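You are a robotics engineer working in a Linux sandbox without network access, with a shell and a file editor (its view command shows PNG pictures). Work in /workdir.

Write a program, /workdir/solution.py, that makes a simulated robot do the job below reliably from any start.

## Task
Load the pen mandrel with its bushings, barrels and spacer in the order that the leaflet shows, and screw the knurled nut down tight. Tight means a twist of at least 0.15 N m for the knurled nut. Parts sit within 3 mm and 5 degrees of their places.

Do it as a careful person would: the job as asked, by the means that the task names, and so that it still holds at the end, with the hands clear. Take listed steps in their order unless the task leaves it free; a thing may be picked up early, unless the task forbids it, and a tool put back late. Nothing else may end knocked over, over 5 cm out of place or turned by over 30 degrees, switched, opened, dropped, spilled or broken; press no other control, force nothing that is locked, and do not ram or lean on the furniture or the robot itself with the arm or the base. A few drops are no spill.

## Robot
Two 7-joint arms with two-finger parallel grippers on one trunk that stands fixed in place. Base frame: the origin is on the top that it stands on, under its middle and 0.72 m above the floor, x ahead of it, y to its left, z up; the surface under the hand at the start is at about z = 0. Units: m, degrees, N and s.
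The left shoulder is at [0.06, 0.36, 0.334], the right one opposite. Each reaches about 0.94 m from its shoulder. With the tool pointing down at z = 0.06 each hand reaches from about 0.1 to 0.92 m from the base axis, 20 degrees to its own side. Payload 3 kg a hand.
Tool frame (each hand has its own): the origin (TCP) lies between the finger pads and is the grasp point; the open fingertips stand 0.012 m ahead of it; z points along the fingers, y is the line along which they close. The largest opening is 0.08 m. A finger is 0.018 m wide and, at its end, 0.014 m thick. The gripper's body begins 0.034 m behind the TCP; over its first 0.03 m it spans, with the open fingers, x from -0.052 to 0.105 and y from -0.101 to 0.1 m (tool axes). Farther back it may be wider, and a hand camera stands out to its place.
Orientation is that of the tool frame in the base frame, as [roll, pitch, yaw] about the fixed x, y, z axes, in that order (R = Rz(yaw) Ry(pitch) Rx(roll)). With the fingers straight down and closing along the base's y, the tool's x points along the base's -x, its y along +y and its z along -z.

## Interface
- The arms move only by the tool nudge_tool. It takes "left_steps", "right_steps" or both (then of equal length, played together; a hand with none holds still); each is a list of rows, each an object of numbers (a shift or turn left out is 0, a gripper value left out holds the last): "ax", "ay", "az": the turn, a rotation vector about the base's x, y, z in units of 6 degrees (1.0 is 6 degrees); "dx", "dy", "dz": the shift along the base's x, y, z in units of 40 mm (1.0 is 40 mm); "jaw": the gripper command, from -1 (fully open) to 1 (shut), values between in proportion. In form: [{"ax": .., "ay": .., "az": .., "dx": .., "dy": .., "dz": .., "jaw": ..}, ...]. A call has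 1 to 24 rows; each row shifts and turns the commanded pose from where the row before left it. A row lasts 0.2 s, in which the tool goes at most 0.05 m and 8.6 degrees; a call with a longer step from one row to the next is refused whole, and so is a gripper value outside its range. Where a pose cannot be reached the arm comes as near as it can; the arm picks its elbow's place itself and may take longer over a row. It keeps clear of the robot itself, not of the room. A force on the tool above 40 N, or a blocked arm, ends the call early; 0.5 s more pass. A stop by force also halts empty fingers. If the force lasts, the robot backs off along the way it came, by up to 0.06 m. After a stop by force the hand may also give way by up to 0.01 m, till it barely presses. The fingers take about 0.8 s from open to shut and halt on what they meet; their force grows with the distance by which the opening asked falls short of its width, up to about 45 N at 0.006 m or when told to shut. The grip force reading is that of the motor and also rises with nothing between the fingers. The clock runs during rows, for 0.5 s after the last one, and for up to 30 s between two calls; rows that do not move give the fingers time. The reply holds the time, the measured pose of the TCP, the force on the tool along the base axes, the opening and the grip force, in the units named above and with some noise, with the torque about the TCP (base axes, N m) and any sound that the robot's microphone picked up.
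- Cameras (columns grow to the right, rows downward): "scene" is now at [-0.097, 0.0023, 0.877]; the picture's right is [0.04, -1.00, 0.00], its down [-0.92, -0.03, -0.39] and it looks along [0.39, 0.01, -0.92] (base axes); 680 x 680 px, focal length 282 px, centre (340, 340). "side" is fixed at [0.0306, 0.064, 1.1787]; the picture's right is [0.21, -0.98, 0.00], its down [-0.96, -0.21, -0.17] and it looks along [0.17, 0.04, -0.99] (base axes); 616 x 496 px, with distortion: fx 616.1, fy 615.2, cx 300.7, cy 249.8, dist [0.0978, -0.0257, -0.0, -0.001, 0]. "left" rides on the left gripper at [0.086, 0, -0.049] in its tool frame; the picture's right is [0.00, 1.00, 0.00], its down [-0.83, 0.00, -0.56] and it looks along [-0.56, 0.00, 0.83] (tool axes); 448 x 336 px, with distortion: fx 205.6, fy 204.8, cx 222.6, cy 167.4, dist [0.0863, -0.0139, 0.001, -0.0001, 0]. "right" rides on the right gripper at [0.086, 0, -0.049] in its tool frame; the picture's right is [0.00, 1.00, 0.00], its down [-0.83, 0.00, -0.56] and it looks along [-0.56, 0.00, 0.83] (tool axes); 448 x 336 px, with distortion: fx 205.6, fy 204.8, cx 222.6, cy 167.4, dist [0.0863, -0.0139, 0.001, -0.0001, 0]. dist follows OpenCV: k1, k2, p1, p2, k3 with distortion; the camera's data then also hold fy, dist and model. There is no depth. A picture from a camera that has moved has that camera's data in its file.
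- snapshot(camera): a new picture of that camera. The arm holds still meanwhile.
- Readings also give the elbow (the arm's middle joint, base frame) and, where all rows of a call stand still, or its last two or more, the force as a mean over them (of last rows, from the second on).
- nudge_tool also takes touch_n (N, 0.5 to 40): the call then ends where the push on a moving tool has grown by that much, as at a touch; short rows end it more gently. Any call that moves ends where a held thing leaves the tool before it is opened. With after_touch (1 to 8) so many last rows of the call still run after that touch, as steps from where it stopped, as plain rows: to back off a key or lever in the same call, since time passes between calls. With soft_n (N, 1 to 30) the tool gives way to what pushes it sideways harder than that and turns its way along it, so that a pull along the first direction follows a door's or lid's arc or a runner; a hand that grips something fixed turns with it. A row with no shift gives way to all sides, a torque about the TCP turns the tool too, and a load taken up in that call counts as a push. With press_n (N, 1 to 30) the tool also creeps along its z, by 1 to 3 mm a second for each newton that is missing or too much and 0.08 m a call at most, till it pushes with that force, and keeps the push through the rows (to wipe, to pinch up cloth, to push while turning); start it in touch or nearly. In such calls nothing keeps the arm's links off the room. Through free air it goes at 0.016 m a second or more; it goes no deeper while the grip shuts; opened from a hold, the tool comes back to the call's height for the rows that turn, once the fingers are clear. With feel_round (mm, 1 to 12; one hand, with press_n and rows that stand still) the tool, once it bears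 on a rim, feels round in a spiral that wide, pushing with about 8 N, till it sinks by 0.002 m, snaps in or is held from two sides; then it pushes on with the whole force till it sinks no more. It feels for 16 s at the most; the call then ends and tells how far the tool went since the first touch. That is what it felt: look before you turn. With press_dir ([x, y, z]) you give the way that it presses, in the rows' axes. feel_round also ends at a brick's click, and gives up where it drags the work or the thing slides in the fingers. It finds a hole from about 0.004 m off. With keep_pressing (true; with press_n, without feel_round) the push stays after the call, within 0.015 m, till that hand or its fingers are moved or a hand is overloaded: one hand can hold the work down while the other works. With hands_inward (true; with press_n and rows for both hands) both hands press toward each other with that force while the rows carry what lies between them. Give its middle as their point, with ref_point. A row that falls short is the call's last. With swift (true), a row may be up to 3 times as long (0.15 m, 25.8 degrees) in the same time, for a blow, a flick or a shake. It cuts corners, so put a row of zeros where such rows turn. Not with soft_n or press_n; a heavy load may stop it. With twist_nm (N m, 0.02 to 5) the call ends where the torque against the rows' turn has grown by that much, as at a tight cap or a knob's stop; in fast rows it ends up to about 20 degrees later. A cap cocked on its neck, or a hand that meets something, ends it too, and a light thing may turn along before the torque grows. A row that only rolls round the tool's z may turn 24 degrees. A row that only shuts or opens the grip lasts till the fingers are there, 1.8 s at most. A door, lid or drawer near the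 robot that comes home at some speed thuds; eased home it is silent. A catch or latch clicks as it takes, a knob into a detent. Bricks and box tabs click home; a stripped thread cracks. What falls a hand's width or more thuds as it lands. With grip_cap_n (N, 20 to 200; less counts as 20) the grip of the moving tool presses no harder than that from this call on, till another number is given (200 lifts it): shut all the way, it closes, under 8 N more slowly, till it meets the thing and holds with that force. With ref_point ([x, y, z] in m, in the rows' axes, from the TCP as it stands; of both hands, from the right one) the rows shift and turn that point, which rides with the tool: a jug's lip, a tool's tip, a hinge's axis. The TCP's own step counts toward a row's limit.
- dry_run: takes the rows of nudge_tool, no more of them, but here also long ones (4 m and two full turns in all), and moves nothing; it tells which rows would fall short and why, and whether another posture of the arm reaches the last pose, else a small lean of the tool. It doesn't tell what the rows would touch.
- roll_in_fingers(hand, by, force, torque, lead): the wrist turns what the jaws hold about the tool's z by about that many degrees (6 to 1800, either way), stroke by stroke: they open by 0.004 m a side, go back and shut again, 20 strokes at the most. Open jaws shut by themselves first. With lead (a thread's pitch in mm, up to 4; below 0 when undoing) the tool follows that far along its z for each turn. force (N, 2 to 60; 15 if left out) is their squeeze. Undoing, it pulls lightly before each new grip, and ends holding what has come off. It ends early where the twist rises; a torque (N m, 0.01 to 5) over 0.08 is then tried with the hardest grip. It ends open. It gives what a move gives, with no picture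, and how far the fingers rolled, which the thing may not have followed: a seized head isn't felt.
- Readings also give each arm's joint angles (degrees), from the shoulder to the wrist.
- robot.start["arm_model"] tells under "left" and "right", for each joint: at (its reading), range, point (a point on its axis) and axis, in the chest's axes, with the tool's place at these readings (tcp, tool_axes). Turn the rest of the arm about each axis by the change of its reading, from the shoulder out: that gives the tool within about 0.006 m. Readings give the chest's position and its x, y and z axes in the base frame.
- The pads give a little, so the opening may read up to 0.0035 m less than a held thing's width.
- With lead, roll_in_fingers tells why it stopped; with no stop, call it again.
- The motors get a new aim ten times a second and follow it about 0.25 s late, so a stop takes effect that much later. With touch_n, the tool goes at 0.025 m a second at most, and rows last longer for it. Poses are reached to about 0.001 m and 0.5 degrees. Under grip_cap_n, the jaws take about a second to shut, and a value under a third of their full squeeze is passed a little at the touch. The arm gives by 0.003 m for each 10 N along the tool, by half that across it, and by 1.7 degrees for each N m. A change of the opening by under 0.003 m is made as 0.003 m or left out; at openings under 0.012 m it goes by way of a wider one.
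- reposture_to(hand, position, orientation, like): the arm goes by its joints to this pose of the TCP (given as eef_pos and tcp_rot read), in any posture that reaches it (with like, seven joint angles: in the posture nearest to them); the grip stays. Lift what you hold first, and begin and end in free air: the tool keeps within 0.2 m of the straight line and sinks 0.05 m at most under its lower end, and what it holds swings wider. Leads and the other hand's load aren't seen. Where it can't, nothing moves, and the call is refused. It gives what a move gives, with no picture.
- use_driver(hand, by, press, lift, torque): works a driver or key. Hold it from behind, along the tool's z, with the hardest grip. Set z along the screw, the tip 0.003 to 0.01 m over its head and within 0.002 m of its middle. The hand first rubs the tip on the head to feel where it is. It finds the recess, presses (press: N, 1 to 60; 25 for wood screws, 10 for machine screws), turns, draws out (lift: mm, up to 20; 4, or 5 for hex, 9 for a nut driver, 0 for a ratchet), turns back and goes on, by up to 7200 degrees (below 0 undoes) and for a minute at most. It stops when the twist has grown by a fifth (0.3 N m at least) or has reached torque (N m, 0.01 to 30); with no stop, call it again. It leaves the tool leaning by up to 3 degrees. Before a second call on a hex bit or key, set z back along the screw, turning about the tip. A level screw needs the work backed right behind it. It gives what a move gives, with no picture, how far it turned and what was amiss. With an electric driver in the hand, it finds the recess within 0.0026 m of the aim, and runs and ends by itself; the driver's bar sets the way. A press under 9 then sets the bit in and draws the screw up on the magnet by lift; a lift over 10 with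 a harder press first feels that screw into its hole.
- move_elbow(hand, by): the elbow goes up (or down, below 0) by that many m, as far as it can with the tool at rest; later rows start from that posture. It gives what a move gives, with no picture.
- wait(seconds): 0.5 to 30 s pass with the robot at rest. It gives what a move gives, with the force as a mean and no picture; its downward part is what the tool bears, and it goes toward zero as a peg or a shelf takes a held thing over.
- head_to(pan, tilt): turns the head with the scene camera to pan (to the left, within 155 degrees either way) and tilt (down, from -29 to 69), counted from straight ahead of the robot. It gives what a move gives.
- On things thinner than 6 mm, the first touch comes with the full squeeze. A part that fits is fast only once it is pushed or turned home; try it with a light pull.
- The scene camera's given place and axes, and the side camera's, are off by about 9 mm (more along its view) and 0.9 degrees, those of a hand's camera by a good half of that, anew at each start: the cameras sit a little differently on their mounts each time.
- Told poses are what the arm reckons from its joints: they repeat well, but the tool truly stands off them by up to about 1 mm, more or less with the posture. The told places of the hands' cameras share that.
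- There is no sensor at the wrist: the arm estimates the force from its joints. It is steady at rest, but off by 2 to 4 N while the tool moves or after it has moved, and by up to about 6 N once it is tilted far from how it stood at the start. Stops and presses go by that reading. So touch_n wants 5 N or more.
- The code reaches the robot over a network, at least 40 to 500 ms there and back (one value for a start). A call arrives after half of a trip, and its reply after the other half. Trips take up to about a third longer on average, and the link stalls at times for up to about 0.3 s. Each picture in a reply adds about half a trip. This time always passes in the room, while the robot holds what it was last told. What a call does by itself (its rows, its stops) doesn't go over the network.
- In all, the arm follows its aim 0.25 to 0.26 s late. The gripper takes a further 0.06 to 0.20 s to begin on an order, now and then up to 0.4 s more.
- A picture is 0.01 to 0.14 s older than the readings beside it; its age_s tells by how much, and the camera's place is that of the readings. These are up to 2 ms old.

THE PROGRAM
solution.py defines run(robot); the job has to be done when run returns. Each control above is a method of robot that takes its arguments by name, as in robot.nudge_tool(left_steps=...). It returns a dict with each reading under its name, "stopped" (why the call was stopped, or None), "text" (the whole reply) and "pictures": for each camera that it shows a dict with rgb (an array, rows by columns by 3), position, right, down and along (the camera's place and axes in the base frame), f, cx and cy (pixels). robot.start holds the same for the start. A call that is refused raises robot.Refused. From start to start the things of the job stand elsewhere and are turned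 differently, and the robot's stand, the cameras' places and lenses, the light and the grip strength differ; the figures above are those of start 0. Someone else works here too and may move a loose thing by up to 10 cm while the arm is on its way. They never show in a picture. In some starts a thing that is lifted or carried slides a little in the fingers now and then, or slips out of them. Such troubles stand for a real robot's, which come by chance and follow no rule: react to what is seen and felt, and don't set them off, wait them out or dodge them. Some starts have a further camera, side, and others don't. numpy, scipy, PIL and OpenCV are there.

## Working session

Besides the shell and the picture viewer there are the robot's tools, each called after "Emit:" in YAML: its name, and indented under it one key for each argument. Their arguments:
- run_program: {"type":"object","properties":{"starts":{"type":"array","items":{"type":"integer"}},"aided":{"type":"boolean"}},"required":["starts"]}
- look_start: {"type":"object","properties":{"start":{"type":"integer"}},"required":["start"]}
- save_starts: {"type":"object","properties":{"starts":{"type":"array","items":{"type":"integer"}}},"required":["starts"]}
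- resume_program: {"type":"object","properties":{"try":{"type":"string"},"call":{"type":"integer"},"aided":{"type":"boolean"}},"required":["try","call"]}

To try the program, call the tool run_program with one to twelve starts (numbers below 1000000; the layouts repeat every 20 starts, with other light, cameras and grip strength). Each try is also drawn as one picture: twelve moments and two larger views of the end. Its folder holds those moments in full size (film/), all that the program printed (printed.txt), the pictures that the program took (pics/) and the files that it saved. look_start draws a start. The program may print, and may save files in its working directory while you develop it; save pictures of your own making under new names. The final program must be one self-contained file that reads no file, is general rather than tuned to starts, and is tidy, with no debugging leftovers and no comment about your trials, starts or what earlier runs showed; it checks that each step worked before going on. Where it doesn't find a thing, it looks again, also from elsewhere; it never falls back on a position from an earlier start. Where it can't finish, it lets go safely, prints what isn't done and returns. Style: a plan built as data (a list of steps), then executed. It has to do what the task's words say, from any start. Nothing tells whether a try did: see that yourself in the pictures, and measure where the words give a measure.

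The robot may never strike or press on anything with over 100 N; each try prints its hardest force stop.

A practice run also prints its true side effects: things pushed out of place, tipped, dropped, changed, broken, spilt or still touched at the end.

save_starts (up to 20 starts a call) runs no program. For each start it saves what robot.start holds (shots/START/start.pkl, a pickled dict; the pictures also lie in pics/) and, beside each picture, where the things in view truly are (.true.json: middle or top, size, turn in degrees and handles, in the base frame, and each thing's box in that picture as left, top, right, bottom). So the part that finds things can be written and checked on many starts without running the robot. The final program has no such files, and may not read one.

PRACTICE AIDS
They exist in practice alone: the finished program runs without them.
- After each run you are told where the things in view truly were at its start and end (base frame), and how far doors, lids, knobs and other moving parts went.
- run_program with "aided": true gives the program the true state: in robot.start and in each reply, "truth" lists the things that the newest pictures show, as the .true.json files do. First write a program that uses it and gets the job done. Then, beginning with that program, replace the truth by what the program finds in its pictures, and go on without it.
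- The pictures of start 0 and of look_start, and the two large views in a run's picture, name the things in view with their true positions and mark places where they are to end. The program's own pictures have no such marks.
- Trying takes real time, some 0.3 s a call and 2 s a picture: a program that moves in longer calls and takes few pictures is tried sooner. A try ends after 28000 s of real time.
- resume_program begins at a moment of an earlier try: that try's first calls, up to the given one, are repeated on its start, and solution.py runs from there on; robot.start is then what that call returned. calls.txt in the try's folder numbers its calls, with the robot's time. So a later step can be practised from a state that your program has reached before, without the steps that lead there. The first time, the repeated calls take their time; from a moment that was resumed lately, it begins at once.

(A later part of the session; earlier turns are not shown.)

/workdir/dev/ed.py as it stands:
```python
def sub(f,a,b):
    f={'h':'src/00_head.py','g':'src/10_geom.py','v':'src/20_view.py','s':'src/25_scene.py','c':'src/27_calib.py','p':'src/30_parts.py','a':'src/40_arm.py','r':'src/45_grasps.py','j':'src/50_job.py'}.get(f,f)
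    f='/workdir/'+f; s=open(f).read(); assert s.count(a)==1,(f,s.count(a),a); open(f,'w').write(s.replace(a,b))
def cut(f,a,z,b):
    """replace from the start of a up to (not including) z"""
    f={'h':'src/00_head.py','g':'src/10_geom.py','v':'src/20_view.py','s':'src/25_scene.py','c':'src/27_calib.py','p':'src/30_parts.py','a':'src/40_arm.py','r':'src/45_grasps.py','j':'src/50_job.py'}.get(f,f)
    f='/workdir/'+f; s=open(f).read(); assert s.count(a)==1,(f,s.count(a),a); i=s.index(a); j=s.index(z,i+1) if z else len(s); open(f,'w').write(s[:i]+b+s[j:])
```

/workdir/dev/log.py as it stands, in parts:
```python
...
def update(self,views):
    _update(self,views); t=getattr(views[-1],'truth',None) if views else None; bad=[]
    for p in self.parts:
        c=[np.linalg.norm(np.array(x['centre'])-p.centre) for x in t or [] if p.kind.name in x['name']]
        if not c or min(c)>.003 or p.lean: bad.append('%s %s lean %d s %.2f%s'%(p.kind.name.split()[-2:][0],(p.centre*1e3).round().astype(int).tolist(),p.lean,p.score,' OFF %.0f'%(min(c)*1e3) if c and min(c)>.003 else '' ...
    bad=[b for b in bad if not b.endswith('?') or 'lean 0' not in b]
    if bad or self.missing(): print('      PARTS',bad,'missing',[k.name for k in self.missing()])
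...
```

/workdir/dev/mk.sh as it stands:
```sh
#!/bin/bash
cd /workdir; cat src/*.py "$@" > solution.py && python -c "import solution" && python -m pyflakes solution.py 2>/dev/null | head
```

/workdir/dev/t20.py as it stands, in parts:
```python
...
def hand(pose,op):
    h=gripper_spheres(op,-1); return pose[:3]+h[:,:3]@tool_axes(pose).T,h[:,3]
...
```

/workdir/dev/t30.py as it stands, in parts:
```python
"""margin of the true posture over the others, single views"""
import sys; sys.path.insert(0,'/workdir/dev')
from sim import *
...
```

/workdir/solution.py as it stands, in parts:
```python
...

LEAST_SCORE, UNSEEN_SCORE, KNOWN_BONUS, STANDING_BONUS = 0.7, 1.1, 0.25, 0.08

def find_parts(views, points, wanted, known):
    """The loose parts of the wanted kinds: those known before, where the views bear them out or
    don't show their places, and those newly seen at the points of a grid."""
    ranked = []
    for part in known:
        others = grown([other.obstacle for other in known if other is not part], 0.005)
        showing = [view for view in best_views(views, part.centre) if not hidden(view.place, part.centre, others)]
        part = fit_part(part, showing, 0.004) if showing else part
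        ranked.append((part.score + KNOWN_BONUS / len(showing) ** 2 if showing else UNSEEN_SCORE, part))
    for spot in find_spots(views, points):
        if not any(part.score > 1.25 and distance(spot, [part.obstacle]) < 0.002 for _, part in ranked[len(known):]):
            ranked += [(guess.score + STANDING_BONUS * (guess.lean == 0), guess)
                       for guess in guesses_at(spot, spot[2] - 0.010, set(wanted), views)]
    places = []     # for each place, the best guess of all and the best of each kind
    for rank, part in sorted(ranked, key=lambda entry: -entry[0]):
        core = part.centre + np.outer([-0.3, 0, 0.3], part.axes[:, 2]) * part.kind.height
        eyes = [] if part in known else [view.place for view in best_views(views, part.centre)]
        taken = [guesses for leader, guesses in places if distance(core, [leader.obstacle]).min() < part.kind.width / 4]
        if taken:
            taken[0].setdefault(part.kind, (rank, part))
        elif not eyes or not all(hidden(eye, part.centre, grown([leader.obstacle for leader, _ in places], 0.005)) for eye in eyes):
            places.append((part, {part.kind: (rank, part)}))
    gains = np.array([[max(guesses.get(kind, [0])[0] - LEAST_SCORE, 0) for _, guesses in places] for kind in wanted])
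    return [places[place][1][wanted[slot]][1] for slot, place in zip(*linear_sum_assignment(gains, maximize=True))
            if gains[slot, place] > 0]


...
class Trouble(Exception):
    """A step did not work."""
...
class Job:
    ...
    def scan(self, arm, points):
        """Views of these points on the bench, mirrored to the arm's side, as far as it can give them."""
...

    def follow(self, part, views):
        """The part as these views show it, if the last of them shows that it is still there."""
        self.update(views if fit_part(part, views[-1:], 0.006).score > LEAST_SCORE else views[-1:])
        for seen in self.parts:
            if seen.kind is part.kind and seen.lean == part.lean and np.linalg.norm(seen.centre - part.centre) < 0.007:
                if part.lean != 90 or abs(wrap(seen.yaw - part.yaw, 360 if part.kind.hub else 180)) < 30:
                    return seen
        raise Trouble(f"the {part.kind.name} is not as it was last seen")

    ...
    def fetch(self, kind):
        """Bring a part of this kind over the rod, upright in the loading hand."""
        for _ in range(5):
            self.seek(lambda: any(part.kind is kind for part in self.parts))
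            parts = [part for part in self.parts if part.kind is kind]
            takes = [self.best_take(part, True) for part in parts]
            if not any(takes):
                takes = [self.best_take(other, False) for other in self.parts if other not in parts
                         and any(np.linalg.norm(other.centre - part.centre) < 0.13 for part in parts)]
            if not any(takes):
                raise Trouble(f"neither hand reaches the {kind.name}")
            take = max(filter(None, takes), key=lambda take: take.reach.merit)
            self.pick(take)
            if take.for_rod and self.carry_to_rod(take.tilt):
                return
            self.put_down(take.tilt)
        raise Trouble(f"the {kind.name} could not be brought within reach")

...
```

```bash
cd /workdir; cat > /tmp/e.py <<'E'
import sys; sys.path.insert(0,'/workdir/dev')
from ed import *
sub('p','LEAST_SCORE, UNSEEN_SCORE, KNOWN_BONUS, STANDING_BONUS = 0.7, 1.1, 0.25, 0.08','''LEAST_SCORE, UNSEEN_SCORE, KNOWN_BONUS = 0.7, 1.1, 0.25
LEAN_BONUS = {0: 0.08, 90: -0.06, 180: 0.05}    # in doubt, a part stands''')
sub('p','''ranked.append((part.score + KNOWN_BONUS / len(showing) ** 2 if showing else UNSEEN_SCORE, part))''','''rank = part.score + LEAN_BONUS[part.lean] + KNOWN_BONUS / len(showing) ** 2 if showing else UNSEEN_SCORE
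        ranked.append((rank, part))''')
sub('p','guess.score + STANDING_BONUS * (guess.lean == 0)','guess.score + LEAN_BONUS[guess.lean]')
sub('j','''            if not any(takes):
                raise Trouble(f"neither hand reaches''','''            if not any(takes):
                self.inspect(parts[0])
                raise Trouble(f"neither hand reaches''')
sub('j','''    def follow(self, part, views):''','''    def inspect(self, part):
        """Look at a part afresh, with each hand."""
        x, y = part.centre[:2]
        views = [view for arm in self.arms for view in self.scan(arm, [(x, y * arm.chain.mirror)])]
        self.parts.remove(part)
        self.update(views)

    def follow(self, part, views):''')
E
python /tmp/e.py; dev/mk.sh dev/log.py; python -c "import ast;ast.parse(open('solution.py').read())"; cat dev/sum.py
```

```text
import sys,re
"""sum.py run [from to] : compact listing"""
name=sys.argv[1]; lo,hi=(int(sys.argv[2]),int(sys.argv[3])) if len(sys.argv)>3 else (0,10**9); full=len(sys.argv)>4
n=0
import os
for l in open([f for f in (f'/workdir/runs/{name}/log.txt',f'/workdir/runs/{name}/printed.txt') if os.path.exists(f)][0]):
    l=l.rstrip(); m=re.match(r' +(\d+) (\w+) (\w) (\w+)',l)
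    if m: n=int(m.group(1))
    if not lo<=n<=hi or not l.strip(' \t.'): continue
    if not full and (l.startswith('STEP') or 'outline' in l and float(l.split()[1])>.2 or 'held thing left' in l and not m): continue
    l=re.sub(r' F \[[^]]*\] Tz \S+','',l) if not os.environ.get('F') else l
    l=l.replace('the force on the tool changed by as much as was asked','TOUCH').replace('the held thing left the tool','SLIP').replace('did not get where it was sent','...'); l=re.sub(r'stopped in row (\d+) \(\w+ hand\):',r'row \1',l)
    l=re.sub(r' ?\|? ?stops so far: \d+(, the hardest at \d+ N)?','',l).replace('; the commanded pose is now the measured one','')
    if m:
        tail=re.sub(r'.* t [\d.]+','',l).strip()
        if full or (tail and tail!='heard: thud' and not ('TOUCH' in tail and re.search('load|start_nut|put_down',l))): print(l[:200])
    elif 'HELD' in l:
        if full or max(abs(float(x)) for x in re.findall(r'-?[\d.]+',l.split('mm')[1]))>1.5: print(n,l.strip())
    elif 'PARTS' in l:
        if full or 'OFF' in l: print(n,l.strip()[:200])
    elif 'twists' in l and not full: pass
    elif l.strip().startswith('plan'):
        if (full and 'free_spots' not in l) or not re.search('calibrate|scan|withdraw|free_spots|is_on_rod|best_take|reach_for|choose_spot',l): print(n,l.strip()[5:].replace("'",''))
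    elif not l.startswith("CHECKP"): print(n,l[:200])
```

Emit:
run_program:
  starts: [10,11,12,13,14,15,16,17,18,19,5,9]
  aided: true

```text
start 10: the program ran to its end; ended at 920 s after 500 calls; force stops 0; side effects: none; picture: runs/037_start10/film.png
truly, at the start (base frame, m): steel bushing middle [0.361, -0.023, 0.007], turned 64.0 degrees; long walnut barrel middle [0.165, 0.144, 0.027], turned -148.0 degrees; brass bushing middle [0.23, 0.283, 0.006], turned -49.0 degrees; short maple barrel middle [0.278, 0.337, 0.021], turned 84.0 degrees; steel bushing middle [0.193, -0.147, 0.007], turned 111.0 degrees; mandrel spacer middle [0.055, 0.097, 0.006], turned 168.0 degrees; knurled nut middle [0.149, -0.029, 0.007], turned 114.0 degrees; ash turning square middle [0.655, -0.07, 0.62], turned -85.0 degrees; cedar turning square middle [0.655, 0.01, 0.62], turned -88.0 degrees; cherry turning square middle [0.655, 0.18, 0.62], turned -94.0 degrees; oak turning square middle [0.655, 0.1, 0.62], turned -91.0 degrees; pen mandrel leaflet middle [0.536, 0.259, 0.133], turned -88.0 degrees
truly, at the end (base frame, m): steel bushing middle [0.25, 0.15, 0.041], turned 94.0 degrees; long walnut barrel middle [0.25, 0.15, 0.074], turned -88.0 degrees; brass bushing middle [0.25, 0.15, 0.107], turned -34.0 degrees; short maple barrel middle [0.25, 0.15, 0.133], turned 179.0 degrees; steel bushing middle [0.25, 0.15, 0.161], turned 141.0 degrees; mandrel spacer middle [0.25, 0.15, 0.174], turned 170.0 degrees; knurled nut middle [0.25, 0.15, 0.187], turned 144.0 degrees; pen mandrel leaflet middle [0.536, 0.259, 0.133], turned -88.0 degrees
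The mandrel is loaded and the nut is tight.

start 11: the program ran to its end; ended at 1058 s after 491 calls; force stops 0; side effects: none; picture: runs/037_start11/film.png
truly, at the start (base frame, m): steel bushing middle [0.301, 0.292, 0.007], turned 67.0 degrees; long walnut barrel middle [0.096, -0.125, 0.027], turned -138.0 degrees; brass bushing middle [0.279, 0.34, 0.006], turned 151.0 degrees; short maple barrel middle [0.309, 0.381, 0.021], turned 2.0 degrees; steel bushing middle [0.277, 0.238, 0.007], turned 148.0 degrees; mandrel spacer middle [0.421, -0.038, 0.006], turned 81.0 degrees; knurled nut middle [0.123, 0.058, 0.007], turned 110.0 degrees; cedar turning square middle [0.655, 0.01, 0.62], turned -88.0 degrees; oak turning square middle [0.655, 0.1, 0.62], turned -91.0 degrees; ash turning square middle [0.655, -0.07, 0.62], turned -85.0 degrees; cherry turning square middle [0.655, 0.18, 0.62], turned -94.0 degrees; pen mandrel leaflet middle [0.56, 0.173, 0.133], turned -90.0 degrees
truly, at the end (base frame, m): steel bushing middle [0.25, 0.15, 0.041], turned 120.0 degrees; long walnut barrel middle [0.25, 0.15, 0.074], turned -93.0 degrees; brass bushing middle [0.25, 0.15, 0.107], turned 62.0 degrees; short maple barrel middle [0.25, 0.15, 0.133], turned -1.0 degrees; steel bushing middle [0.25, 0.15, 0.161], turned -174.0 degrees; mandrel spacer middle [0.25, 0.15, 0.174], turned 136.0 degrees; knurled nut middle [0.25, 0.15, 0.187], turned -52.0 degrees
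The mandrel is loaded and the nut is tight.

start 12: the program ran to its end; ended at 532 s after 271 calls; force stops 0; side effects: none; picture: runs/037_start12/film.png
truly, at the start (base frame, m): steel bushing middle [0.358, 0.12, 0.007], turned 126.0 degrees; long walnut barrel middle [0.202, 0.05, 0.027], turned 44.0 degrees; brass bushing middle [0.341, 0.176, 0.006], turned 178.0 degrees; short maple barrel middle [0.128, 0.122, 0.021], turned 106.0 degrees; steel bushing middle [0.347, 0.089, 0.007], turned 178.0 degrees; mandrel spacer middle [0.148, 0.209, 0.006], turned -29.0 degrees; knurled nut middle [0.427, 0.185, 0.007], turned 142.0 degrees; oak turning square middle [0.655, 0.1, 0.62], turned -91.0 degrees; cherry turning square middle [0.655, 0.18, 0.62], turned -94.0 degrees; pen mandrel leaflet middle [0.593, 0.26, 0.133], turned -98.0 degrees
truly, at the end (base frame, m): steel bushing middle [0.358, 0.12, 0.007], turned 126.0 degrees; long walnut barrel middle [0.25, 0.15, 0.075], turned 91.0 degrees; brass bushing middle [0.25, 0.15, 0.107], turned -128.0 degrees; short maple barrel middle [0.129, 0.121, 0.021], turned 106.0 degrees; steel bushing middle [0.25, 0.15, 0.041], turned -142.0 degrees; mandrel spacer middle [0.148, 0.209, 0.006], turned -29.0 degrees; knurled nut middle [0.427, 0.185, 0.007], turned 142.0 degrees; pen mandrel leaflet middle [0.593, 0.26, 0.133], turned -98.0 degrees
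Not done: load the short maple barrel; load the steel bushing; load the spacer; start the nut on the thread; screw the nut down tight; take the hands clear.

start 13: the program ran to its end; ended at 863 s after 432 calls; force stops 0; side effects: none; picture: runs/037_start13/film.png
truly, at the start (base frame, m): steel bushing middle [0.262, 0.457, 0.007], turned 135.0 degrees; long walnut barrel middle [0.423, 0.139, 0.027], turned 69.0 degrees; brass bushing middle [0.298, 0.234, 0.006], turned 34.0 degrees; short maple barrel middle [0.336, 0.155, 0.021], turned -145.0 degrees; steel bushing middle [0.253, 0.029, 0.007], turned 59.0 degrees; mandrel spacer middle [0.158, 0.008, 0.006], turned -165.0 degrees; knurled nut middle [0.157, 0.119, 0.007], turned 16.0 degrees; oak turning square middle [0.655, 0.1, 0.62], turned -91.0 degrees; cedar turning square middle [0.655, 0.01, 0.62], turned -88.0 degrees; cherry turning square middle [0.655, 0.18, 0.62], turned -94.0 degrees; ash turning square middle [0.655, -0.07, 0.62], turned -85.0 degrees; pen mandrel leaflet middle [0.611, 0.08, 0.133], turned -93.0 degrees
truly, at the end (base frame, m): steel bushing middle [0.25, 0.15, 0.161], turned -132.0 degrees; long walnut barrel middle [0.25, 0.15, 0.075], turned 88.0 degrees; brass bushing middle [0.25, 0.15, 0.107], turned 36.0 degrees; short maple barrel middle [0.25, 0.15, 0.133], turned 88.0 degrees; steel bushing middle [0.25, 0.15, 0.041], turned 67.0 degrees; mandrel spacer middle [0.25, 0.15, 0.174], turned 67.0 degrees; knurled nut middle [0.25, 0.15, 0.187], turned -155.0 degrees
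The mandrel is loaded and the nut is tight.

start 14: the program ran to its end; ended at 895 s after 419 calls; force stops 0; side effects: none; picture: runs/037_start14/film.png
truly, at the start (base frame, m): steel bushing middle [0.126, 0.022, 0.007], turned -123.0 degrees; long walnut barrel middle [0.263, 0.086, 0.027], turned -22.0 degrees; brass bushing middle [0.267, 0.212, 0.006], turned 131.0 degrees; short maple barrel middle [0.187, -0.166, 0.021], turned -82.0 degrees; steel bushing middle [0.195, 0.122, 0.007], turned -88.0 degrees; mandrel spacer middle [0.176, -0.295, 0.006], turned 99.0 degrees; knurled nut middle [0.143, -0.108, 0.007], turned -37.0 degrees; pen mandrel leaflet middle [0.552, 0.079, 0.133], turned -91.0 degrees
truly, at the end (base frame, m): steel bushing middle [0.2, 0.0, 0.041], turned -90.0 degrees; long walnut barrel middle [0.2, 0.0, 0.074], turned 0.0 degrees; brass bushing middle [0.2, 0.0, 0.107], turned -153.0 degrees; short maple barrel middle [0.2, 0.0, 0.133], turned 0.0 degrees; steel bushing middle [0.2, 0.0, 0.161], turned -18.0 degrees; mandrel spacer middle [0.2, 0.0, 0.174], turned -3.0 degrees; knurled nut middle [0.142, -0.105, 0.007], turned -17.0 degrees; ash turning square middle [0.605, -0.22, 0.62], turned -85.0 degrees
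Not done: start the nut on the thread; screw the nut down tight; take the hands clear.

start 15: the program ran to its end; ended at 1369 s after 605 calls; force stops 0; side effects: none; picture: runs/037_start15/film.png
truly, at the start (base frame, m): steel bushing middle [0.238, -0.156, 0.007], turned -74.0 degrees; long walnut barrel middle [0.232, -0.212, 0.027], turned 143.0 degrees; brass bushing middle [0.264, 0.018, 0.006], turned -20.0 degrees; short maple barrel middle [0.196, 0.113, 0.021], turned -102.0 degrees; steel bushing middle [0.17, 0.063, 0.007], turned -162.0 degrees; mandrel spacer middle [0.293, -0.167, 0.006], turned 166.0 degrees; knurled nut middle [0.325, -0.302, 0.007], turned -72.0 degrees; ash turning square middle [0.605, -0.27, 0.62], turned -85.0 degrees; cherry turning square middle [0.605, -0.02, 0.62], turned -94.0 degrees; cedar turning square middle [0.605, -0.19, 0.62], turned -88.0 degrees; oak turning square middle [0.605, -0.1, 0.62], turned -91.0 degrees; pen mandrel leaflet middle [0.548, -0.023, 0.133], turned -89.0 degrees
truly, at the end (base frame, m): steel bushing middle [0.2, -0.05, 0.041], turned 118.0 degrees; long walnut barrel middle [0.2, -0.05, 0.074], turned -90.0 degrees; brass bushing middle [0.2, -0.05, 0.107], turned 74.0 degrees; short maple barrel middle [0.2, -0.05, 0.133], turned -91.0 degrees; steel bushing middle [0.2, -0.05, 0.161], turned 84.0 degrees; mandrel spacer middle [0.2, -0.05, 0.174], turned 127.0 degrees; knurled nut middle [0.2, -0.05, 0.187], turned 165.0 degrees; ash turning square middle [0.605, -0.27, 0.62], turned -85.0 degrees
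The mandrel is loaded and the nut is tight.

start 16: the program ran to its end; ended at 868 s after 435 calls; force stops 0; side effects: none; picture: runs/037_start16/film.png
truly, at the start (base frame, m): steel bushing middle [0.285, 0.24, 0.007], turned -28.0 degrees; long walnut barrel middle [0.328, 0.249, 0.027], turned -178.0 degrees; brass bushing middle [0.368, 0.076, 0.006], turned 91.0 degrees; short maple barrel middle [0.183, 0.318, 0.021], turned 178.0 degrees; steel bushing middle [0.326, 0.109, 0.007], turned -138.0 degrees; mandrel spacer middle [0.353, -0.058, 0.006], turned 88.0 degrees; knurled nut middle [0.345, 0.155, 0.007], turned -23.0 degrees; cedar turning square middle [0.655, 0.01, 0.62], turned -88.0 degrees; ash turning square middle [0.655, -0.07, 0.62], turned -85.0 degrees; oak turning square middle [0.655, 0.1, 0.62], turned -91.0 degrees; pen mandrel leaflet middle [0.578, 0.154, 0.133], turned -94.0 degrees; cherry turning square middle [0.655, 0.18, 0.62], turned -94.0 degrees
truly, at the end (base frame, m): steel bushing middle [0.25, 0.15, 0.161], turned -81.0 degrees; long walnut barrel middle [0.25, 0.15, 0.075], turned -92.0 degrees; brass bushing middle [0.25, 0.15, 0.107], turned 53.0 degrees; short maple barrel middle [0.25, 0.15, 0.133], turned 178.0 degrees; steel bushing middle [0.25, 0.15, 0.041], turned -84.0 degrees; mandrel spacer middle [0.25, 0.15, 0.174], turned 121.0 degrees; knurled nut middle [0.25, 0.15, 0.187], turned 162.0 degrees
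The mandrel is loaded and the nut is tight.

start 17: the program ran to its end; ended at 1035 s after 543 calls; force stops 0; side effects: none; picture: runs/037_start17/film.png
truly, at the start (base frame, m): steel bushing middle [0.181, 0.18, 0.007], turned 63.0 degrees; long walnut barrel middle [0.329, 0.189, 0.027], turned 33.0 degrees; brass bushing middle [0.359, 0.32, 0.006], turned 59.0 degrees; short maple barrel middle [0.275, 0.293, 0.021], turned 31.0 degrees; steel bushing middle [0.152, 0.014, 0.007], turned -136.0 degrees; mandrel spacer middle [0.303, -0.036, 0.006], turned -17.0 degrees; knurled nut middle [0.192, -0.098, 0.007], turned 90.0 degrees; cedar turning square middle [0.655, 0.01, 0.62], turned -88.0 degrees; ash turning square middle [0.655, -0.07, 0.62], turned -85.0 degrees; oak turning square middle [0.655, 0.1, 0.62], turned -91.0 degrees; cherry turning square middle [0.655, 0.18, 0.62], turned -94.0 degrees; pen mandrel leaflet middle [0.6, 0.035, 0.133], turned -96.0 degrees
truly, at the end (base frame, m): steel bushing middle [0.25, 0.15, 0.161], turned 49.0 degrees; long walnut barrel middle [0.25, 0.15, 0.075], turned -95.0 degrees; brass bushing middle [0.25, 0.15, 0.107], turned 78.0 degrees; short maple barrel middle [0.25, 0.15, 0.133], turned -93.0 degrees; steel bushing middle [0.25, 0.15, 0.041], turned -64.0 degrees; mandrel spacer middle [0.25, 0.15, 0.174], turned 2.0 degrees; knurled nut middle [0.25, 0.15, 0.187], turned -91.0 degrees
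The mandrel is loaded and the nut is tight.

start 18: the program ran to its end; ended at 1641 s after 796 calls; force stops 0; side effects: none; picture: runs/037_start18/film.png
truly, at the start (base frame, m): steel bushing middle [0.216, -0.073, 0.007], turned -168.0 degrees; long walnut barrel middle [0.198, 0.026, 0.027], turned 95.0 degrees; brass bushing middle [0.261, 0.236, 0.006], turned -3.0 degrees; short maple barrel middle [0.326, 0.358, 0.021], turned -63.0 degrees; steel bushing middle [0.305, -0.17, 0.007], turned 38.0 degrees; mandrel spacer middle [0.412, 0.157, 0.006], turned -28.0 degrees; knurled nut middle [0.274, -0.085, 0.007], turned 62.0 degrees; cherry turning square middle [0.655, 0.18, 0.62], turned -94.0 degrees; oak turning square middle [0.655, 0.1, 0.62], turned -91.0 degrees; ash turning square middle [0.655, -0.07, 0.62], turned -85.0 degrees; cedar turning square middle [0.655, 0.01, 0.62], turned -88.0 degrees; pen mandrel leaflet middle [0.584, 0.04, 0.133], turned -80.0 degrees
truly, at the end (base frame, m): steel bushing middle [0.25, 0.15, 0.161], turned -177.0 degrees; long walnut barrel middle [0.25, 0.15, 0.075], turned 83.0 degrees; brass bushing middle [0.25, 0.15, 0.107], turned -70.0 degrees; short maple barrel middle [0.25, 0.15, 0.133], turned -2.0 degrees; steel bushing middle [0.25, 0.15, 0.041], turned 141.0 degrees; mandrel spacer middle [0.25, 0.15, 0.174], turned -32.0 degrees; knurled nut middle [0.25, 0.15, 0.187], turned -116.0 degrees
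The mandrel is loaded and the nut is tight.

start 19: the program ran to its end; ended at 1182 s after 594 calls; force stops 0; side effects: none; picture: runs/037_start19/film.png
truly, at the start (base frame, m): steel bushing middle [0.233, 0.046, 0.007], turned -92.0 degrees; long walnut barrel middle [0.21, -0.152, 0.027], turned -97.0 degrees; brass bushing middle [0.347, 0.062, 0.006], turned -143.0 degrees; short maple barrel middle [0.148, 0.065, 0.021], turned 5.0 degrees; steel bushing middle [0.18, 0.228, 0.007], turned -47.0 degrees; mandrel spacer middle [0.251, -0.116, 0.006], turned 19.0 degrees; knurled nut middle [0.209, -0.068, 0.007], turned 48.0 degrees; ash turning square middle [0.655, -0.07, 0.62], turned -85.0 degrees; cedar turning square middle [0.655, 0.01, 0.62], turned -88.0 degrees; oak turning square middle [0.655, 0.1, 0.62], turned -91.0 degrees; cherry turning square middle [0.655, 0.18, 0.62], turned -94.0 degrees; pen mandrel leaflet middle [0.584, 0.141, 0.133], turned -92.0 degrees
truly, at the end (base frame, m): steel bushing middle [0.25, 0.15, 0.041], turned -150.0 degrees; long walnut barrel middle [0.25, 0.15, 0.074], turned 179.0 degrees; brass bushing middle [0.25, 0.15, 0.107], turned -174.0 degrees; short maple barrel middle [0.25, 0.15, 0.133], turned -179.0 degrees; steel bushing middle [0.25, 0.15, 0.161], turned -83.0 degrees; mandrel spacer middle [0.25, 0.15, 0.174], turned -30.0 degrees; knurled nut middle [0.25, 0.15, 0.187], turned -150.0 degrees
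The mandrel is loaded and the nut is tight.

start 5: the program ran to its end; ended at 1390 s after 627 calls; force stops 0; side effects: none; picture: runs/037_start5/film.png
truly, at the start (base frame, m): steel bushing middle [0.129, 0.038, 0.007], turned 110.0 degrees; long walnut barrel middle [0.071, -0.074, 0.027], turned -78.0 degrees; brass bushing middle [0.167, 0.192, 0.006], turned 44.0 degrees; short maple barrel middle [0.128, 0.266, 0.021], turned -136.0 degrees; steel bushing middle [0.212, -0.09, 0.007], turned -24.0 degrees; mandrel spacer middle [0.141, -0.132, 0.006], turned 166.0 degrees; knurled nut middle [0.136, -0.034, 0.007], turned 163.0 degrees; pen mandrel leaflet middle [0.53, 0.228, 0.133], turned -84.0 degrees; cherry turning square middle [0.605, 0.13, 0.62], turned -94.0 degrees; ash turning square middle [0.605, -0.12, 0.62], turned -85.0 degrees; oak turning square middle [0.605, 0.05, 0.62], turned -91.0 degrees; cedar turning square middle [0.605, -0.04, 0.62], turned -88.0 degrees
truly, at the end (base frame, m): steel bushing middle [0.2, 0.1, 0.041], turned 21.0 degrees; long walnut barrel middle [0.2, 0.1, 0.074], turned -86.0 degrees; brass bushing middle [0.2, 0.1, 0.107], turned 40.0 degrees; short maple barrel middle [0.2, 0.1, 0.133], turned 87.0 degrees; steel bushing middle [0.2, 0.1, 0.161], turned 9.0 degrees; mandrel spacer middle [0.2, 0.1, 0.174], turned 138.0 degrees; knurled nut middle [0.2, 0.1, 0.187], turned -119.0 degrees; pen mandrel leaflet middle [0.53, 0.228, 0.133], turned -84.0 degrees
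The mandrel is loaded and the nut is tight.

start 9: the program ran to its end; ended at 2415 s after 1043 calls; force stops 0; side effects: none; picture: runs/037_start9/film.png
truly, at the start (base frame, m): steel bushing middle [0.206, 0.038, 0.007], turned -40.0 degrees; long walnut barrel middle [0.365, 0.328, 0.027], turned 91.0 degrees; brass bushing middle [0.325, 0.151, 0.006], turned -19.0 degrees; short maple barrel middle [0.331, 0.27, 0.021], turned 58.0 degrees; steel bushing middle [0.192, 0.162, 0.007], turned 37.0 degrees; mandrel spacer middle [0.257, 0.302, 0.006], turned 121.0 degrees; knurled nut middle [0.416, 0.072, 0.007], turned -100.0 degrees; cedar turning square middle [0.655, 0.01, 0.62], turned -88.0 degrees; ash turning square middle [0.655, -0.07, 0.62], turned -85.0 degrees; oak turning square middle [0.655, 0.1, 0.62], turned -91.0 degrees; cherry turning square middle [0.655, 0.18, 0.62], turned -94.0 degrees; pen mandrel leaflet middle [0.568, 0.199, 0.133], turned -95.0 degrees
truly, at the end (base frame, m): steel bushing middle [0.25, 0.15, 0.041], turned -35.0 degrees; long walnut barrel middle [0.25, 0.15, 0.074], turned 91.0 degrees; brass bushing middle [0.25, 0.15, 0.107], turned 106.0 degrees; short maple barrel middle [0.25, 0.15, 0.133], turned 90.0 degrees; steel bushing middle [0.25, 0.15, 0.161], turned -174.0 degrees; mandrel spacer middle [0.25, 0.15, 0.174], turned 150.0 degrees; knurled nut middle [0.25, 0.15, 0.187], turned -36.0 degrees
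The mandrel is loaded and the nut is tight.
```

```bash
cd /workdir; python dev/sum.py 037_start12 | head -24; echo ======; python dev/sum.py 037_start14 | head -50
```

```text
82 Could not load the steel bushing: the steel bushing has moved in the fingers.
  155 nudg r pick [341.0, 176.3, 192.4] [179.9, -20.0, -129.9] w 0.0 t 302.5 heard: thud | row 9 SLIP
170 Could not load the brass bushing: the brass bushing has moved in the fingers.
  175 nudg r put_down [348.4, -24.1, 182.2] [180.0, -30.0, 150.0] w 0.0 t 342.8 heard: thud | row 4 SLIP
  238 nudg r pick [132.7, 123.0, 105.9] [-180.0, -10.0, -164.2] w 0.0 t 470.5 row 4 SLIP
241 Could not load the short maple barrel: the right hand ...: it fell short.
243 Could not load the short maple barrel: the right hand ...: it fell short.
245 Could not load the short maple barrel: the right hand ...: it fell short.
247 Could not load the short maple barrel: the right hand ...: it fell short.
249 Could not load the short maple barrel: the right hand ...: it fell short.
251 Could not load the short maple barrel: the right hand ...: it fell short.
253 Could not load the short maple barrel: the right hand ...: it fell short.
255 Could not load the short maple barrel: the right hand ...: it fell short.
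257 Could not load the short maple barrel: the right hand ...: it fell short.
259 Could not load the short maple barrel: the right hand ...: it fell short.
261 Could not load the short maple barrel: the right hand ...: it fell short.
263 Could not load the short maple barrel: the right hand ...: it fell short.
265 Could not load the short maple barrel: the right hand ...: it fell short.
271 Not done: load the short maple barrel; load the steel bushing; load the spacer; start the nut on the thread; screw the nut down tight; take the hands clear.
271 real s 852
======
  157 nudg r pick [264.9, 206.1, 89.1] [180.0, 10.1, -110.0] w 0.0 t 358.1 row 4 SLIP
253 Could not load the steel bushing: the steel bushing has moved in the fingers.
258 HELD [0.431, -0.257, 0.046] -83.0 0 off model mm [ 3.8  0.1 -2.8]
268    outline 0.06
295    outline 0.19
315 Could not load the spacer: the spacer has moved in the fingers.
321 HELD [0.204, 0.18, 0.059] 24.0 0 off model mm [13.4  0.4 -8.6]
331    outline 0.04
  374 nudg l pick [142.4, -107.5, 117.4] [-180.0, -19.8, 110.0] w 0.0 t 808.7 row 5 SLIP
  388 nudg l pick [142.7, -107.7, 95.1] [-180.0, -19.8, 109.9] w 0.0 t 832.0 row 4 SLIP
391 Could not start the nut on the thread: the left hand ...: it fell short.
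393 Could not start the nut on the thread: the left hand ...: it fell short.
395 Could not start the nut on the thread: the left hand ...: it fell short.
397 Could not start the nut on the thread: the left hand ...: it fell short.
399 Could not start the nut on the thread: the left hand ...: it fell short.
401 Could not start the nut on the thread: the left hand ...: it fell short.
403 Could not start the nut on the thread: the left hand ...: it fell short.
405 Could not start the nut on the thread: the left hand ...: it fell short.
407 Could not start the nut on the thread: the left hand ...: it fell short.
409 Could not start the nut on the thread: the left hand ...: it fell short.
411 Could not start the nut on the thread: the left hand ...: it fell short.
413 Could not start the nut on the thread: the left hand ...: it fell short.
419 Not done: start the nut on the thread; screw the nut down tight; take the hands clear.
419 real s 1280
```

```bash
cd /workdir; for s in 10 11 13 15 16 17 18 19 5 9; do echo "== $s"; grep -h "Could not\|BUG" runs/037_start$s/log.txt | sed 's/Could not //' | uniq -c | cut -c1-170; grep -h "nut height" runs/037_start$s/log.txt; done
```

```text
== 10
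      1 load the brass bushing: the brass bushing is not as it was last seen.
      1 load the short maple barrel: the right hand did not get where it was sent: stopped in row 12 (right hand): the held thing left the tool; the commanded pose is now
      1 load the steel bushing: the steel bushing has moved in the fingers.
      1 load the spacer: the right hand did not get where it was sent: stopped in row 10 (right hand): the held thing left the tool; the commanded pose is now the measure
   nut height 0.17759999999999998
== 11
      1 load the long walnut barrel: the left hand did not get where it was sent: it fell short.
      1 load the long walnut barrel: reposture_to was refused: it found no way there; nothing moved.
      1 load the brass bushing: the brass bushing is not as it was last seen.
      1 load the steel bushing: the steel bushing has moved in the fingers.
   nut height 0.17859999999999998
== 13
      1 load the steel bushing: the steel bushing is not as it was last seen.
      1 load the steel bushing: the steel bushing has moved in the fingers.
   nut height 0.178
== 15
      1 load the steel bushing: the steel bushing has moved in the fingers.
      1 load the steel bushing: the left hand did not get where it was sent: stopped in row 4 (left hand): the held thing left the tool; the commanded pose is now the mea
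      1 load the steel bushing: the steel bushing has moved in the fingers.
      1 load the long walnut barrel: the left hand did not get where it was sent: stopped in row 6 (left hand): the held thing left the tool; the commanded pose is now th
      1 start the nut on the thread: the left hand did not get where it was sent: stopped in row 7 (left hand): the held thing left the tool; the commanded pose is now th
      1 start the nut on the thread: the knurled nut is not as it was last seen.
      1 start the nut on the thread: the right hand did not get where it was sent: stopped in row 13 (right hand): the held thing left the tool; the commanded pose is now
   nut height 0.1784
== 16
      1 load the short maple barrel: the short maple barrel has moved in the fingers.
   nut height 0.17859999999999998
== 17
      2 load the steel bushing: the steel bushing has moved in the fingers.
      1 load the brass bushing: the brass bushing is not as it was last seen.
      1 load the steel bushing: the steel bushing has moved in the fingers.
   nut height 0.1782
== 18
      1 load the steel bushing: the steel bushing is not as it was last seen.
      1 load the steel bushing: the right hand did not get where it was sent: stopped in row 14 (right hand): the held thing left the tool; the commanded pose is now the 
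      1 load the steel bushing: the steel bushing has moved in the fingers.
      1 load the brass bushing: the right hand did not get where it was sent: stopped in row 7 (right hand): the held thing left the tool; the commanded pose is now the m
      1 load the brass bushing: the right hand did not get where it was sent: stopped in row 6 (right hand): the held thing left the tool; the commanded pose is now the m
      1 load the brass bushing: the right hand did not get where it was sent: stopped in row 11 (right hand): the held thing left the tool; the commanded pose is now the 
      1 load the brass bushing: the right hand did not get where it was sent: stopped in row 7 (right hand): the held thing left the tool; the commanded pose is now the m
      1 load the brass bushing: the right hand did not get where it was sent: stopped in row 9 (right hand): the held thing left the tool; the commanded pose is now the m
      1 load the short maple barrel: the short maple barrel has moved in the fingers.
      1 load the steel bushing: the steel bushing is not as it was last seen.
      1 load the steel bushing: the right hand did not get where it was sent: stopped in row 10 (right hand): the held thing left the tool; the commanded pose is now the 
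      1 load the steel bushing: the steel bushing is not as it was last seen.
      1 load the steel bushing: the left hand did not get where it was sent: stopped in row 12 (left hand): the held thing left the tool; the commanded pose is now the me
      1 load the steel bushing: the steel bushing is not as it was last seen.
      1 load the spacer: the right hand did not get where it was sent: stopped in row 6 (right hand): the held thing left the tool; the commanded pose is now the measured
   nut height 0.17859999999999998
== 19
      1 load the steel bushing: the right hand did not get where it was sent: stopped in row 7 (right hand): the held thing left the tool; the commanded pose is now the m
      1 load the steel bushing: the right hand did not get where it was sent: stopped in row 8 (right hand): the held thing left the tool; the commanded pose is now the m
      1 load the short maple barrel: the right hand did not get where it was sent: stopped in row 6 (right hand): the held thing left the tool; the commanded pose is now 
      1 load the short maple barrel: the right hand did not get where it was sent: stopped in row 13 (right hand): the held thing left the tool; the commanded pose is now
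      1 load the short maple barrel: the right hand did not get where it was sent: stopped in row 7 (right hand): the held thing left the tool; the commanded pose is now 
      1 load the short maple barrel: the right hand did not get where it was sent: stopped in row 12 (right hand): the held thing left the tool; the commanded pose is now
      1 load the short maple barrel: the short maple barrel is not as it was last seen.
      2 load the steel bushing: the steel bushing has moved in the fingers.
   nut height 0.17859999999999998
== 5
      1 make room round the rod: the right hand did not get where it was sent: stopped in row 14 (right hand): the held thing left the tool; the commanded pose is now the
      1 load the brass bushing: the right hand's way is not free.
      1 load the brass bushing: the right hand did not get where it was sent: it fell short.
      1 load the brass bushing: reposture_to was refused: it found no way there; nothing moved.
      1 load the brass bushing: the right hand's way is not free.
      1 load the brass bushing: the right hand did not get where it was sent: it fell short.
      1 load the brass bushing: reposture_to was refused: it found no way there; nothing moved.
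      5 load the brass bushing: the right hand did not get where it was sent: it fell short.
      1 load the short maple barrel: the right hand did not get where it was sent: stopped in row 6 (right hand): the held thing left the tool; the commanded pose is now 
      3 load the short maple barrel: the right hand did not get where it was sent: it fell short.
      1 load the short maple barrel: reposture_to was refused: it found no way there; nothing moved.
      1 load the short maple barrel: the right hand's way is not free.
      1 load the short maple barrel: the right hand did not get where it was sent: stopped in row 10 (right hand): the held thing left the tool; the commanded pose is now
      1 load the short maple barrel: the right hand did not get where it was sent: stopped in row 4 (right hand): the held thing left the tool; the commanded pose is now 
      1 load the spacer: the spacer has moved in the fingers.
   nut height 0.179
== 9
      1 load the steel bushing: the steel bushing has moved in the fingers.
      1 load the steel bushing: the right hand did not get where it was sent: stopped in row 3 (right hand): the held thing left the tool; the commanded pose is now the m
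      2 load the brass bushing: the right hand did not get where it was sent: stopped in row 7 (right hand): the held thing left the tool; the commanded pose is now the m
      1 load the brass bushing: the brass bushing has moved in the fingers.
      1 load the short maple barrel: the right hand did not get where it was sent: stopped in row 11 (right hand): the held thing left the tool; the commanded pose is now
      1 load the short maple barrel: the short maple barrel has moved in the fingers.
      1 load the short maple barrel: the right hand did not get where it was sent: stopped in row 4 (right hand): the held thing left the tool; the commanded pose is now 
      1 load the steel bushing: the steel bushing is not as it was last seen.
      8 load the steel bushing: the steel bushing has moved in the fingers.
      1 load the spacer: the spacer is not as it was last seen.
      1 load the spacer: the spacer has moved in the fingers.
      1 load the spacer: the right hand did not get where it was sent: stopped in row 10 (right hand): the held thing left the tool; the commanded pose is now the measure
      1 load the spacer: the spacer has moved in the fingers.
      1 load the spacer: the right hand did not get where it was sent: stopped in row 7 (right hand): the held thing left the tool; the commanded pose is now the measured
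      1 start the nut on the thread: the right hand did not get where it was sent: stopped in row 6 (right hand): the held thing left the tool; the commanded pose is now 
      3 start the nut on the thread: the knurled nut has moved in the fingers.
      1 start the nut on the thread: the knurled nut is not as it was last seen.
      1 start the nut on the thread: the right hand did not get where it was sent: stopped in row 23 (right hand): the held thing left the tool; the commanded pose is now
      1 start the nut on the thread: the left hand did not get where it was sent: stopped in row 11 (left hand): the held thing left the tool; the commanded pose is now t
   nut height 0.17959999999999998
```

```bash
cd /workdir; F=1 python dev/sum.py 037_start12 228 246 f | cut -c1-330; echo; F=1 python dev/sum.py 037_start14 364 394 f | cut -c1-330
```

```text
  228 nudg r go [146.5, 126.2, 254.9] [-179.9, -9.8, -166.0] F [1.5, 0.8, -0.3] Tz 0.11 w 0.08 t 453.0
  229 repo r go [146.7, 126.2, 255.0] [-179.9, -9.8, -165.9] F [1.5, 1.1, -0.3] Tz 0.11 w 0.08 t 454.1
  230 nudg r pick [146.7, 126.2, 255.0] [-179.9, -9.8, -165.9] F [1.6, 0.9, -0.3] Tz 0.11 w 0.04 t 455.4
  232 nudg r pick [135.5, 123.2, 130.7] [-180.0, -10.0, -164.1] F [1.3, 0.5, -0.2] Tz 0.02 w 0.04 t 458.8
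  234 nudg r pick [130.8, 122.0, 76.3] [-180.0, -10.0, -164.2] F [0.6, 0.8, 1.2] Tz 0.07 w 0.04 t 462.2
  236 nudg r pick touch_n=12 [127.3, 121.7, 32.9] [-180.0, -10.0, -164.2] F [-0.4, -0.4, -0.8] Tz 0.06 w 0.04 t 467.9
  237 nudg r pick [127.4, 121.7, 32.7] [-180.0, -10.0, -164.2] F [-0.3, -0.5, -0.7] Tz 0.06 w 0.0211 t 469.1
  238 nudg r pick [132.7, 123.0, 105.9] [-180.0, -10.0, -164.2] F [0.3, 0.1, -1.2] Tz 0.0 w 0.0 t 470.5 row 4 SLIP
238 Could not load the short maple barrel: the right hand ...: row 4 SLIP.
  239 wait r recover [132.7, 123.0, 105.8] [-180.0, -10.0, -164.2] F [0.7, 0.9, -0.1] Tz 0.03 w 0.0 t 473.1
  240 nudg r let_go [132.7, 123.0, 105.8] [-180.0, -10.0, -164.2] F [0.7, 0.8, 0.0] Tz 0.03 w 0.0341 t 474.3
  241 nudg r rise [143.8, 126.1, 233.6] [179.9, -10.0, -164.2] F [0.9, -0.7, -0.9] Tz -0.02 w 0.0341 t 475.9
241 Could not load the short maple barrel: the right hand ...: it fell short.
  242 wait r recover [143.5, 126.1, 233.2] [-180.0, -10.0, -164.2] F [1.0, -0.8, -1.0] Tz -0.03 w 0.0341 t 478.5
  243 nudg r rise [143.5, 126.1, 233.2] [-180.0, -10.0, -164.2] F [0.9, -0.6, -1.0] Tz -0.04 w 0.0341 t 479.5
243 Could not load the short maple barrel: the right hand ...: it fell short.
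  244 wait r recover [143.5, 126.1, 233.2] [-180.0, -10.0, -164.2] F [0.9, -0.9, -1.0] Tz -0.04 w 0.0341 t 482.1
  245 nudg r rise [143.5, 126.1, 233.2] [-180.0, -10.0, -164.2] F [0.8, -0.7, -1.1] Tz -0.03 w 0.0341 t 483.1
245 Could not load the short maple barrel: the right hand ...: it fell short.
  246 wait r recover [143.5, 126.1, 233.2] [-180.0, -10.0, -164.2] F [0.8, -0.9, -1.0] Tz -0.04 w 0.0341 t 485.7

  364 repo l go [142.6, -108.2, 254.5] [179.8, -20.1, 110.0] F [0.0, 2.7, -1.7] Tz 0.11 w 0.0247 t 794.9
  365 repo l go [142.7, -108.0, 254.6] [179.8, -20.1, 110.0] F [1.8, 1.6, 1.1] Tz 0.17 w 0.0247 t 796.8
  366 nudg l pick [142.8, -108.2, 255.3] [179.8, -20.1, 110.0] F [0.5, 2.2, 0.5] Tz 0.16 w 0.0357 t 797.9
  368 nudg l pick [142.4, -108.1, 105.8] [180.0, -20.0, 110.0] F [-0.3, 3.8, -0.5] Tz 0.2 w 0.0357 t 800.4
  370 nudg l pick [142.8, -107.8, 50.4] [-180.0, -19.9, 110.0] F [-1.2, 2.7, -2.2] Tz 0.24 w 0.0357 t 802.6
  372 nudg l pick touch_n=12 [142.9, -107.9, 15.6] [-180.0, -19.9, 110.0] F [0.3, 3.7, 0.5] Tz 0.16 w 0.0357 t 805.9
  373 nudg l pick [142.9, -107.9, 15.6] [-180.0, -19.9, 110.0] F [0.4, 3.9, 0.6] Tz 0.17 w 0.023 t 807.1
  374 nudg l pick [142.4, -107.5, 117.4] [-180.0, -19.8, 110.0] F [1.9, 1.2, -0.6] Tz 0.09 w 0.0 t 808.7 row 5 SLIP
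374 Could not start the nut on the thread: the left hand ...: row 5 SLIP.
  375 wait r recover [380.1, -500.2, 379.8] [-179.8, 0.2, 156.1] F [0.8, -0.4, -0.1] Tz 0.11 w 0.0796 t 811.5
  376 nudg l let_go [142.3, -107.3, 117.1] [-180.0, -19.9, 110.0] F [0.6, 0.8, -0.6] Tz 0.12 w 0.036 t 812.9
  377 nudg l rise [150.8, -129.5, 255.2] [-180.0, -19.9, 110.0] F [0.2, 2.2, -0.8] Tz 0.16 w 0.036 t 814.8
377 right best_take 792 ([0.142, -0.109, 0.016, 40.0, 20.0], gap 10 merit -25) 3.3s
377 left best_take 792 ([0.142, -0.109, 0.016, -70.0, 20.0], gap 23 merit -20) 2.0s
  379 nudg l go [143.1, -108.5, 254.5] [-180.0, -19.9, 110.0] F [0.5, 3.0, 0.0] Tz 0.21 w 0.036 t 820.4
  380 nudg l pick [143.1, -108.7, 254.4] [-180.0, -19.9, 110.0] F [0.5, 3.0, 0.0] Tz 0.21 w 0.036 t 821.4
  382 nudg l pick [142.1, -108.0, 105.2] [-180.0, -20.0, 110.0] F [1.9, 2.0, 0.3] Tz 0.3 w 0.036 t 823.9
  384 nudg l pick [142.4, -108.1, 50.5] [-180.0, -19.9, 110.0] F [1.6, 2.5, 1.0] Tz 0.31 w 0.036 t 826.1
  386 nudg l pick touch_n=12 [142.8, -108.5, 15.1] [-180.0, -19.9, 110.0] F [0.8, 3.2, 1.1] Tz 0.29 w 0.036 t 829.4
  387 nudg l pick [142.8, -108.4, 15.2] [-180.0, -19.9, 110.0] F [0.9, 3.2, 1.3] Tz 0.29 w 0.023 t 830.6
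  388 nudg l pick [142.7, -107.7, 95.1] [-180.0, -19.8, 109.9] F [1.0, 2.5, -0.6] Tz 0.07 w 0.0 t 832.0 row 4 SLIP
388 Could not start the nut on the thread: the left hand ...: row 4 SLIP.
  389 wait r recover [380.1, -500.2, 379.8] [-179.8, 0.2, 156.1] F [0.6, -1.0, -0.4] Tz 0.11 w 0.0796 t 834.8
  390 nudg l let_go [142.7, -107.8, 94.6] [-180.0, -19.9, 110.0] F [2.3, 2.5, -0.9] Tz 0.19 w 0.036 t 836.2
  391 nudg l rise [151.4, -133.1, 245.9] [-180.0, -19.9, 109.9] F [0.7, 3.1, -0.5] Tz 0.08 w 0.036 t 838.1
391 Could not start the nut on the thread: the left hand ...: it fell short.
  392 wait r recover [380.1, -500.2, 379.8] [-179.8, 0.2, 156.1] F [0.6, -1.0, -0.3] Tz 0.11 w 0.0796 t 840.9
  393 nudg l rise [151.5, -133.1, 245.5] [-180.0, -19.9, 110.0] F [0.6, 3.1, -0.3] Tz 0.08 w 0.036 t 842.0
393 Could not start the nut on the thread: the left hand ...: it fell short.
  394 wait r recover [380.1, -500.2, 379.8] [-179.8, 0.2, 156.1] F [0.7, -1.0, -0.4] Tz 0.12 w 0.0796 t 844.7
```

```bash
cd /workdir; python dev/sum.py 037_start5 | grep -n "fell short\|refused\|not free\|WAY" | head -30 | cut -c1-150; python dev/sum.py 037_start11 | grep "fell short\|refused" | cut -c1-150
```

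```text
7:146    WAY [[ 0.1679  0.1728  0.1035 80.      0.    ]
9:146 Could not load the brass bushing: the right hand's way is not free.
10:154 Could not load the brass bushing: the right hand ...: it fell short.
11:159 Could not load the brass bushing: reposture_to was refused: it found no way there; nothing moved.
12:166    WAY [[ 0.1673  0.1725  0.1035 80.      0.    ]
14:166 Could not load the brass bushing: the right hand's way is not free.
15:173 Could not load the brass bushing: the right hand ...: it fell short.
16:178 Could not load the brass bushing: reposture_to was refused: it found no way there; nothing moved.
17:181 Could not load the brass bushing: the right hand ...: it fell short.
18:185 Could not load the brass bushing: the right hand ...: it fell short.
19:188 Could not load the brass bushing: the right hand ...: it fell short.
20:191 Could not load the brass bushing: the right hand ...: it fell short.
21:194 Could not load the brass bushing: the right hand ...: it fell short.
23:243 Could not load the short maple barrel: the right hand ...: it fell short.
24:254 Could not load the short maple barrel: the right hand ...: it fell short.
25:257 Could not load the short maple barrel: the right hand ...: it fell short.
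26:264 Could not load the short maple barrel: reposture_to was refused: it found no way there; nothing moved.
27:269    WAY [[ 0.1197  0.1695  0.111  69.468   0.    ]
29:269 Could not load the short maple barrel: the right hand's way is not free.
99 Could not load the long walnut barrel: the left hand ...: it fell short.
105 Could not load the long walnut barrel: reposture_to was refused: it found no way there; nothing moved.
```

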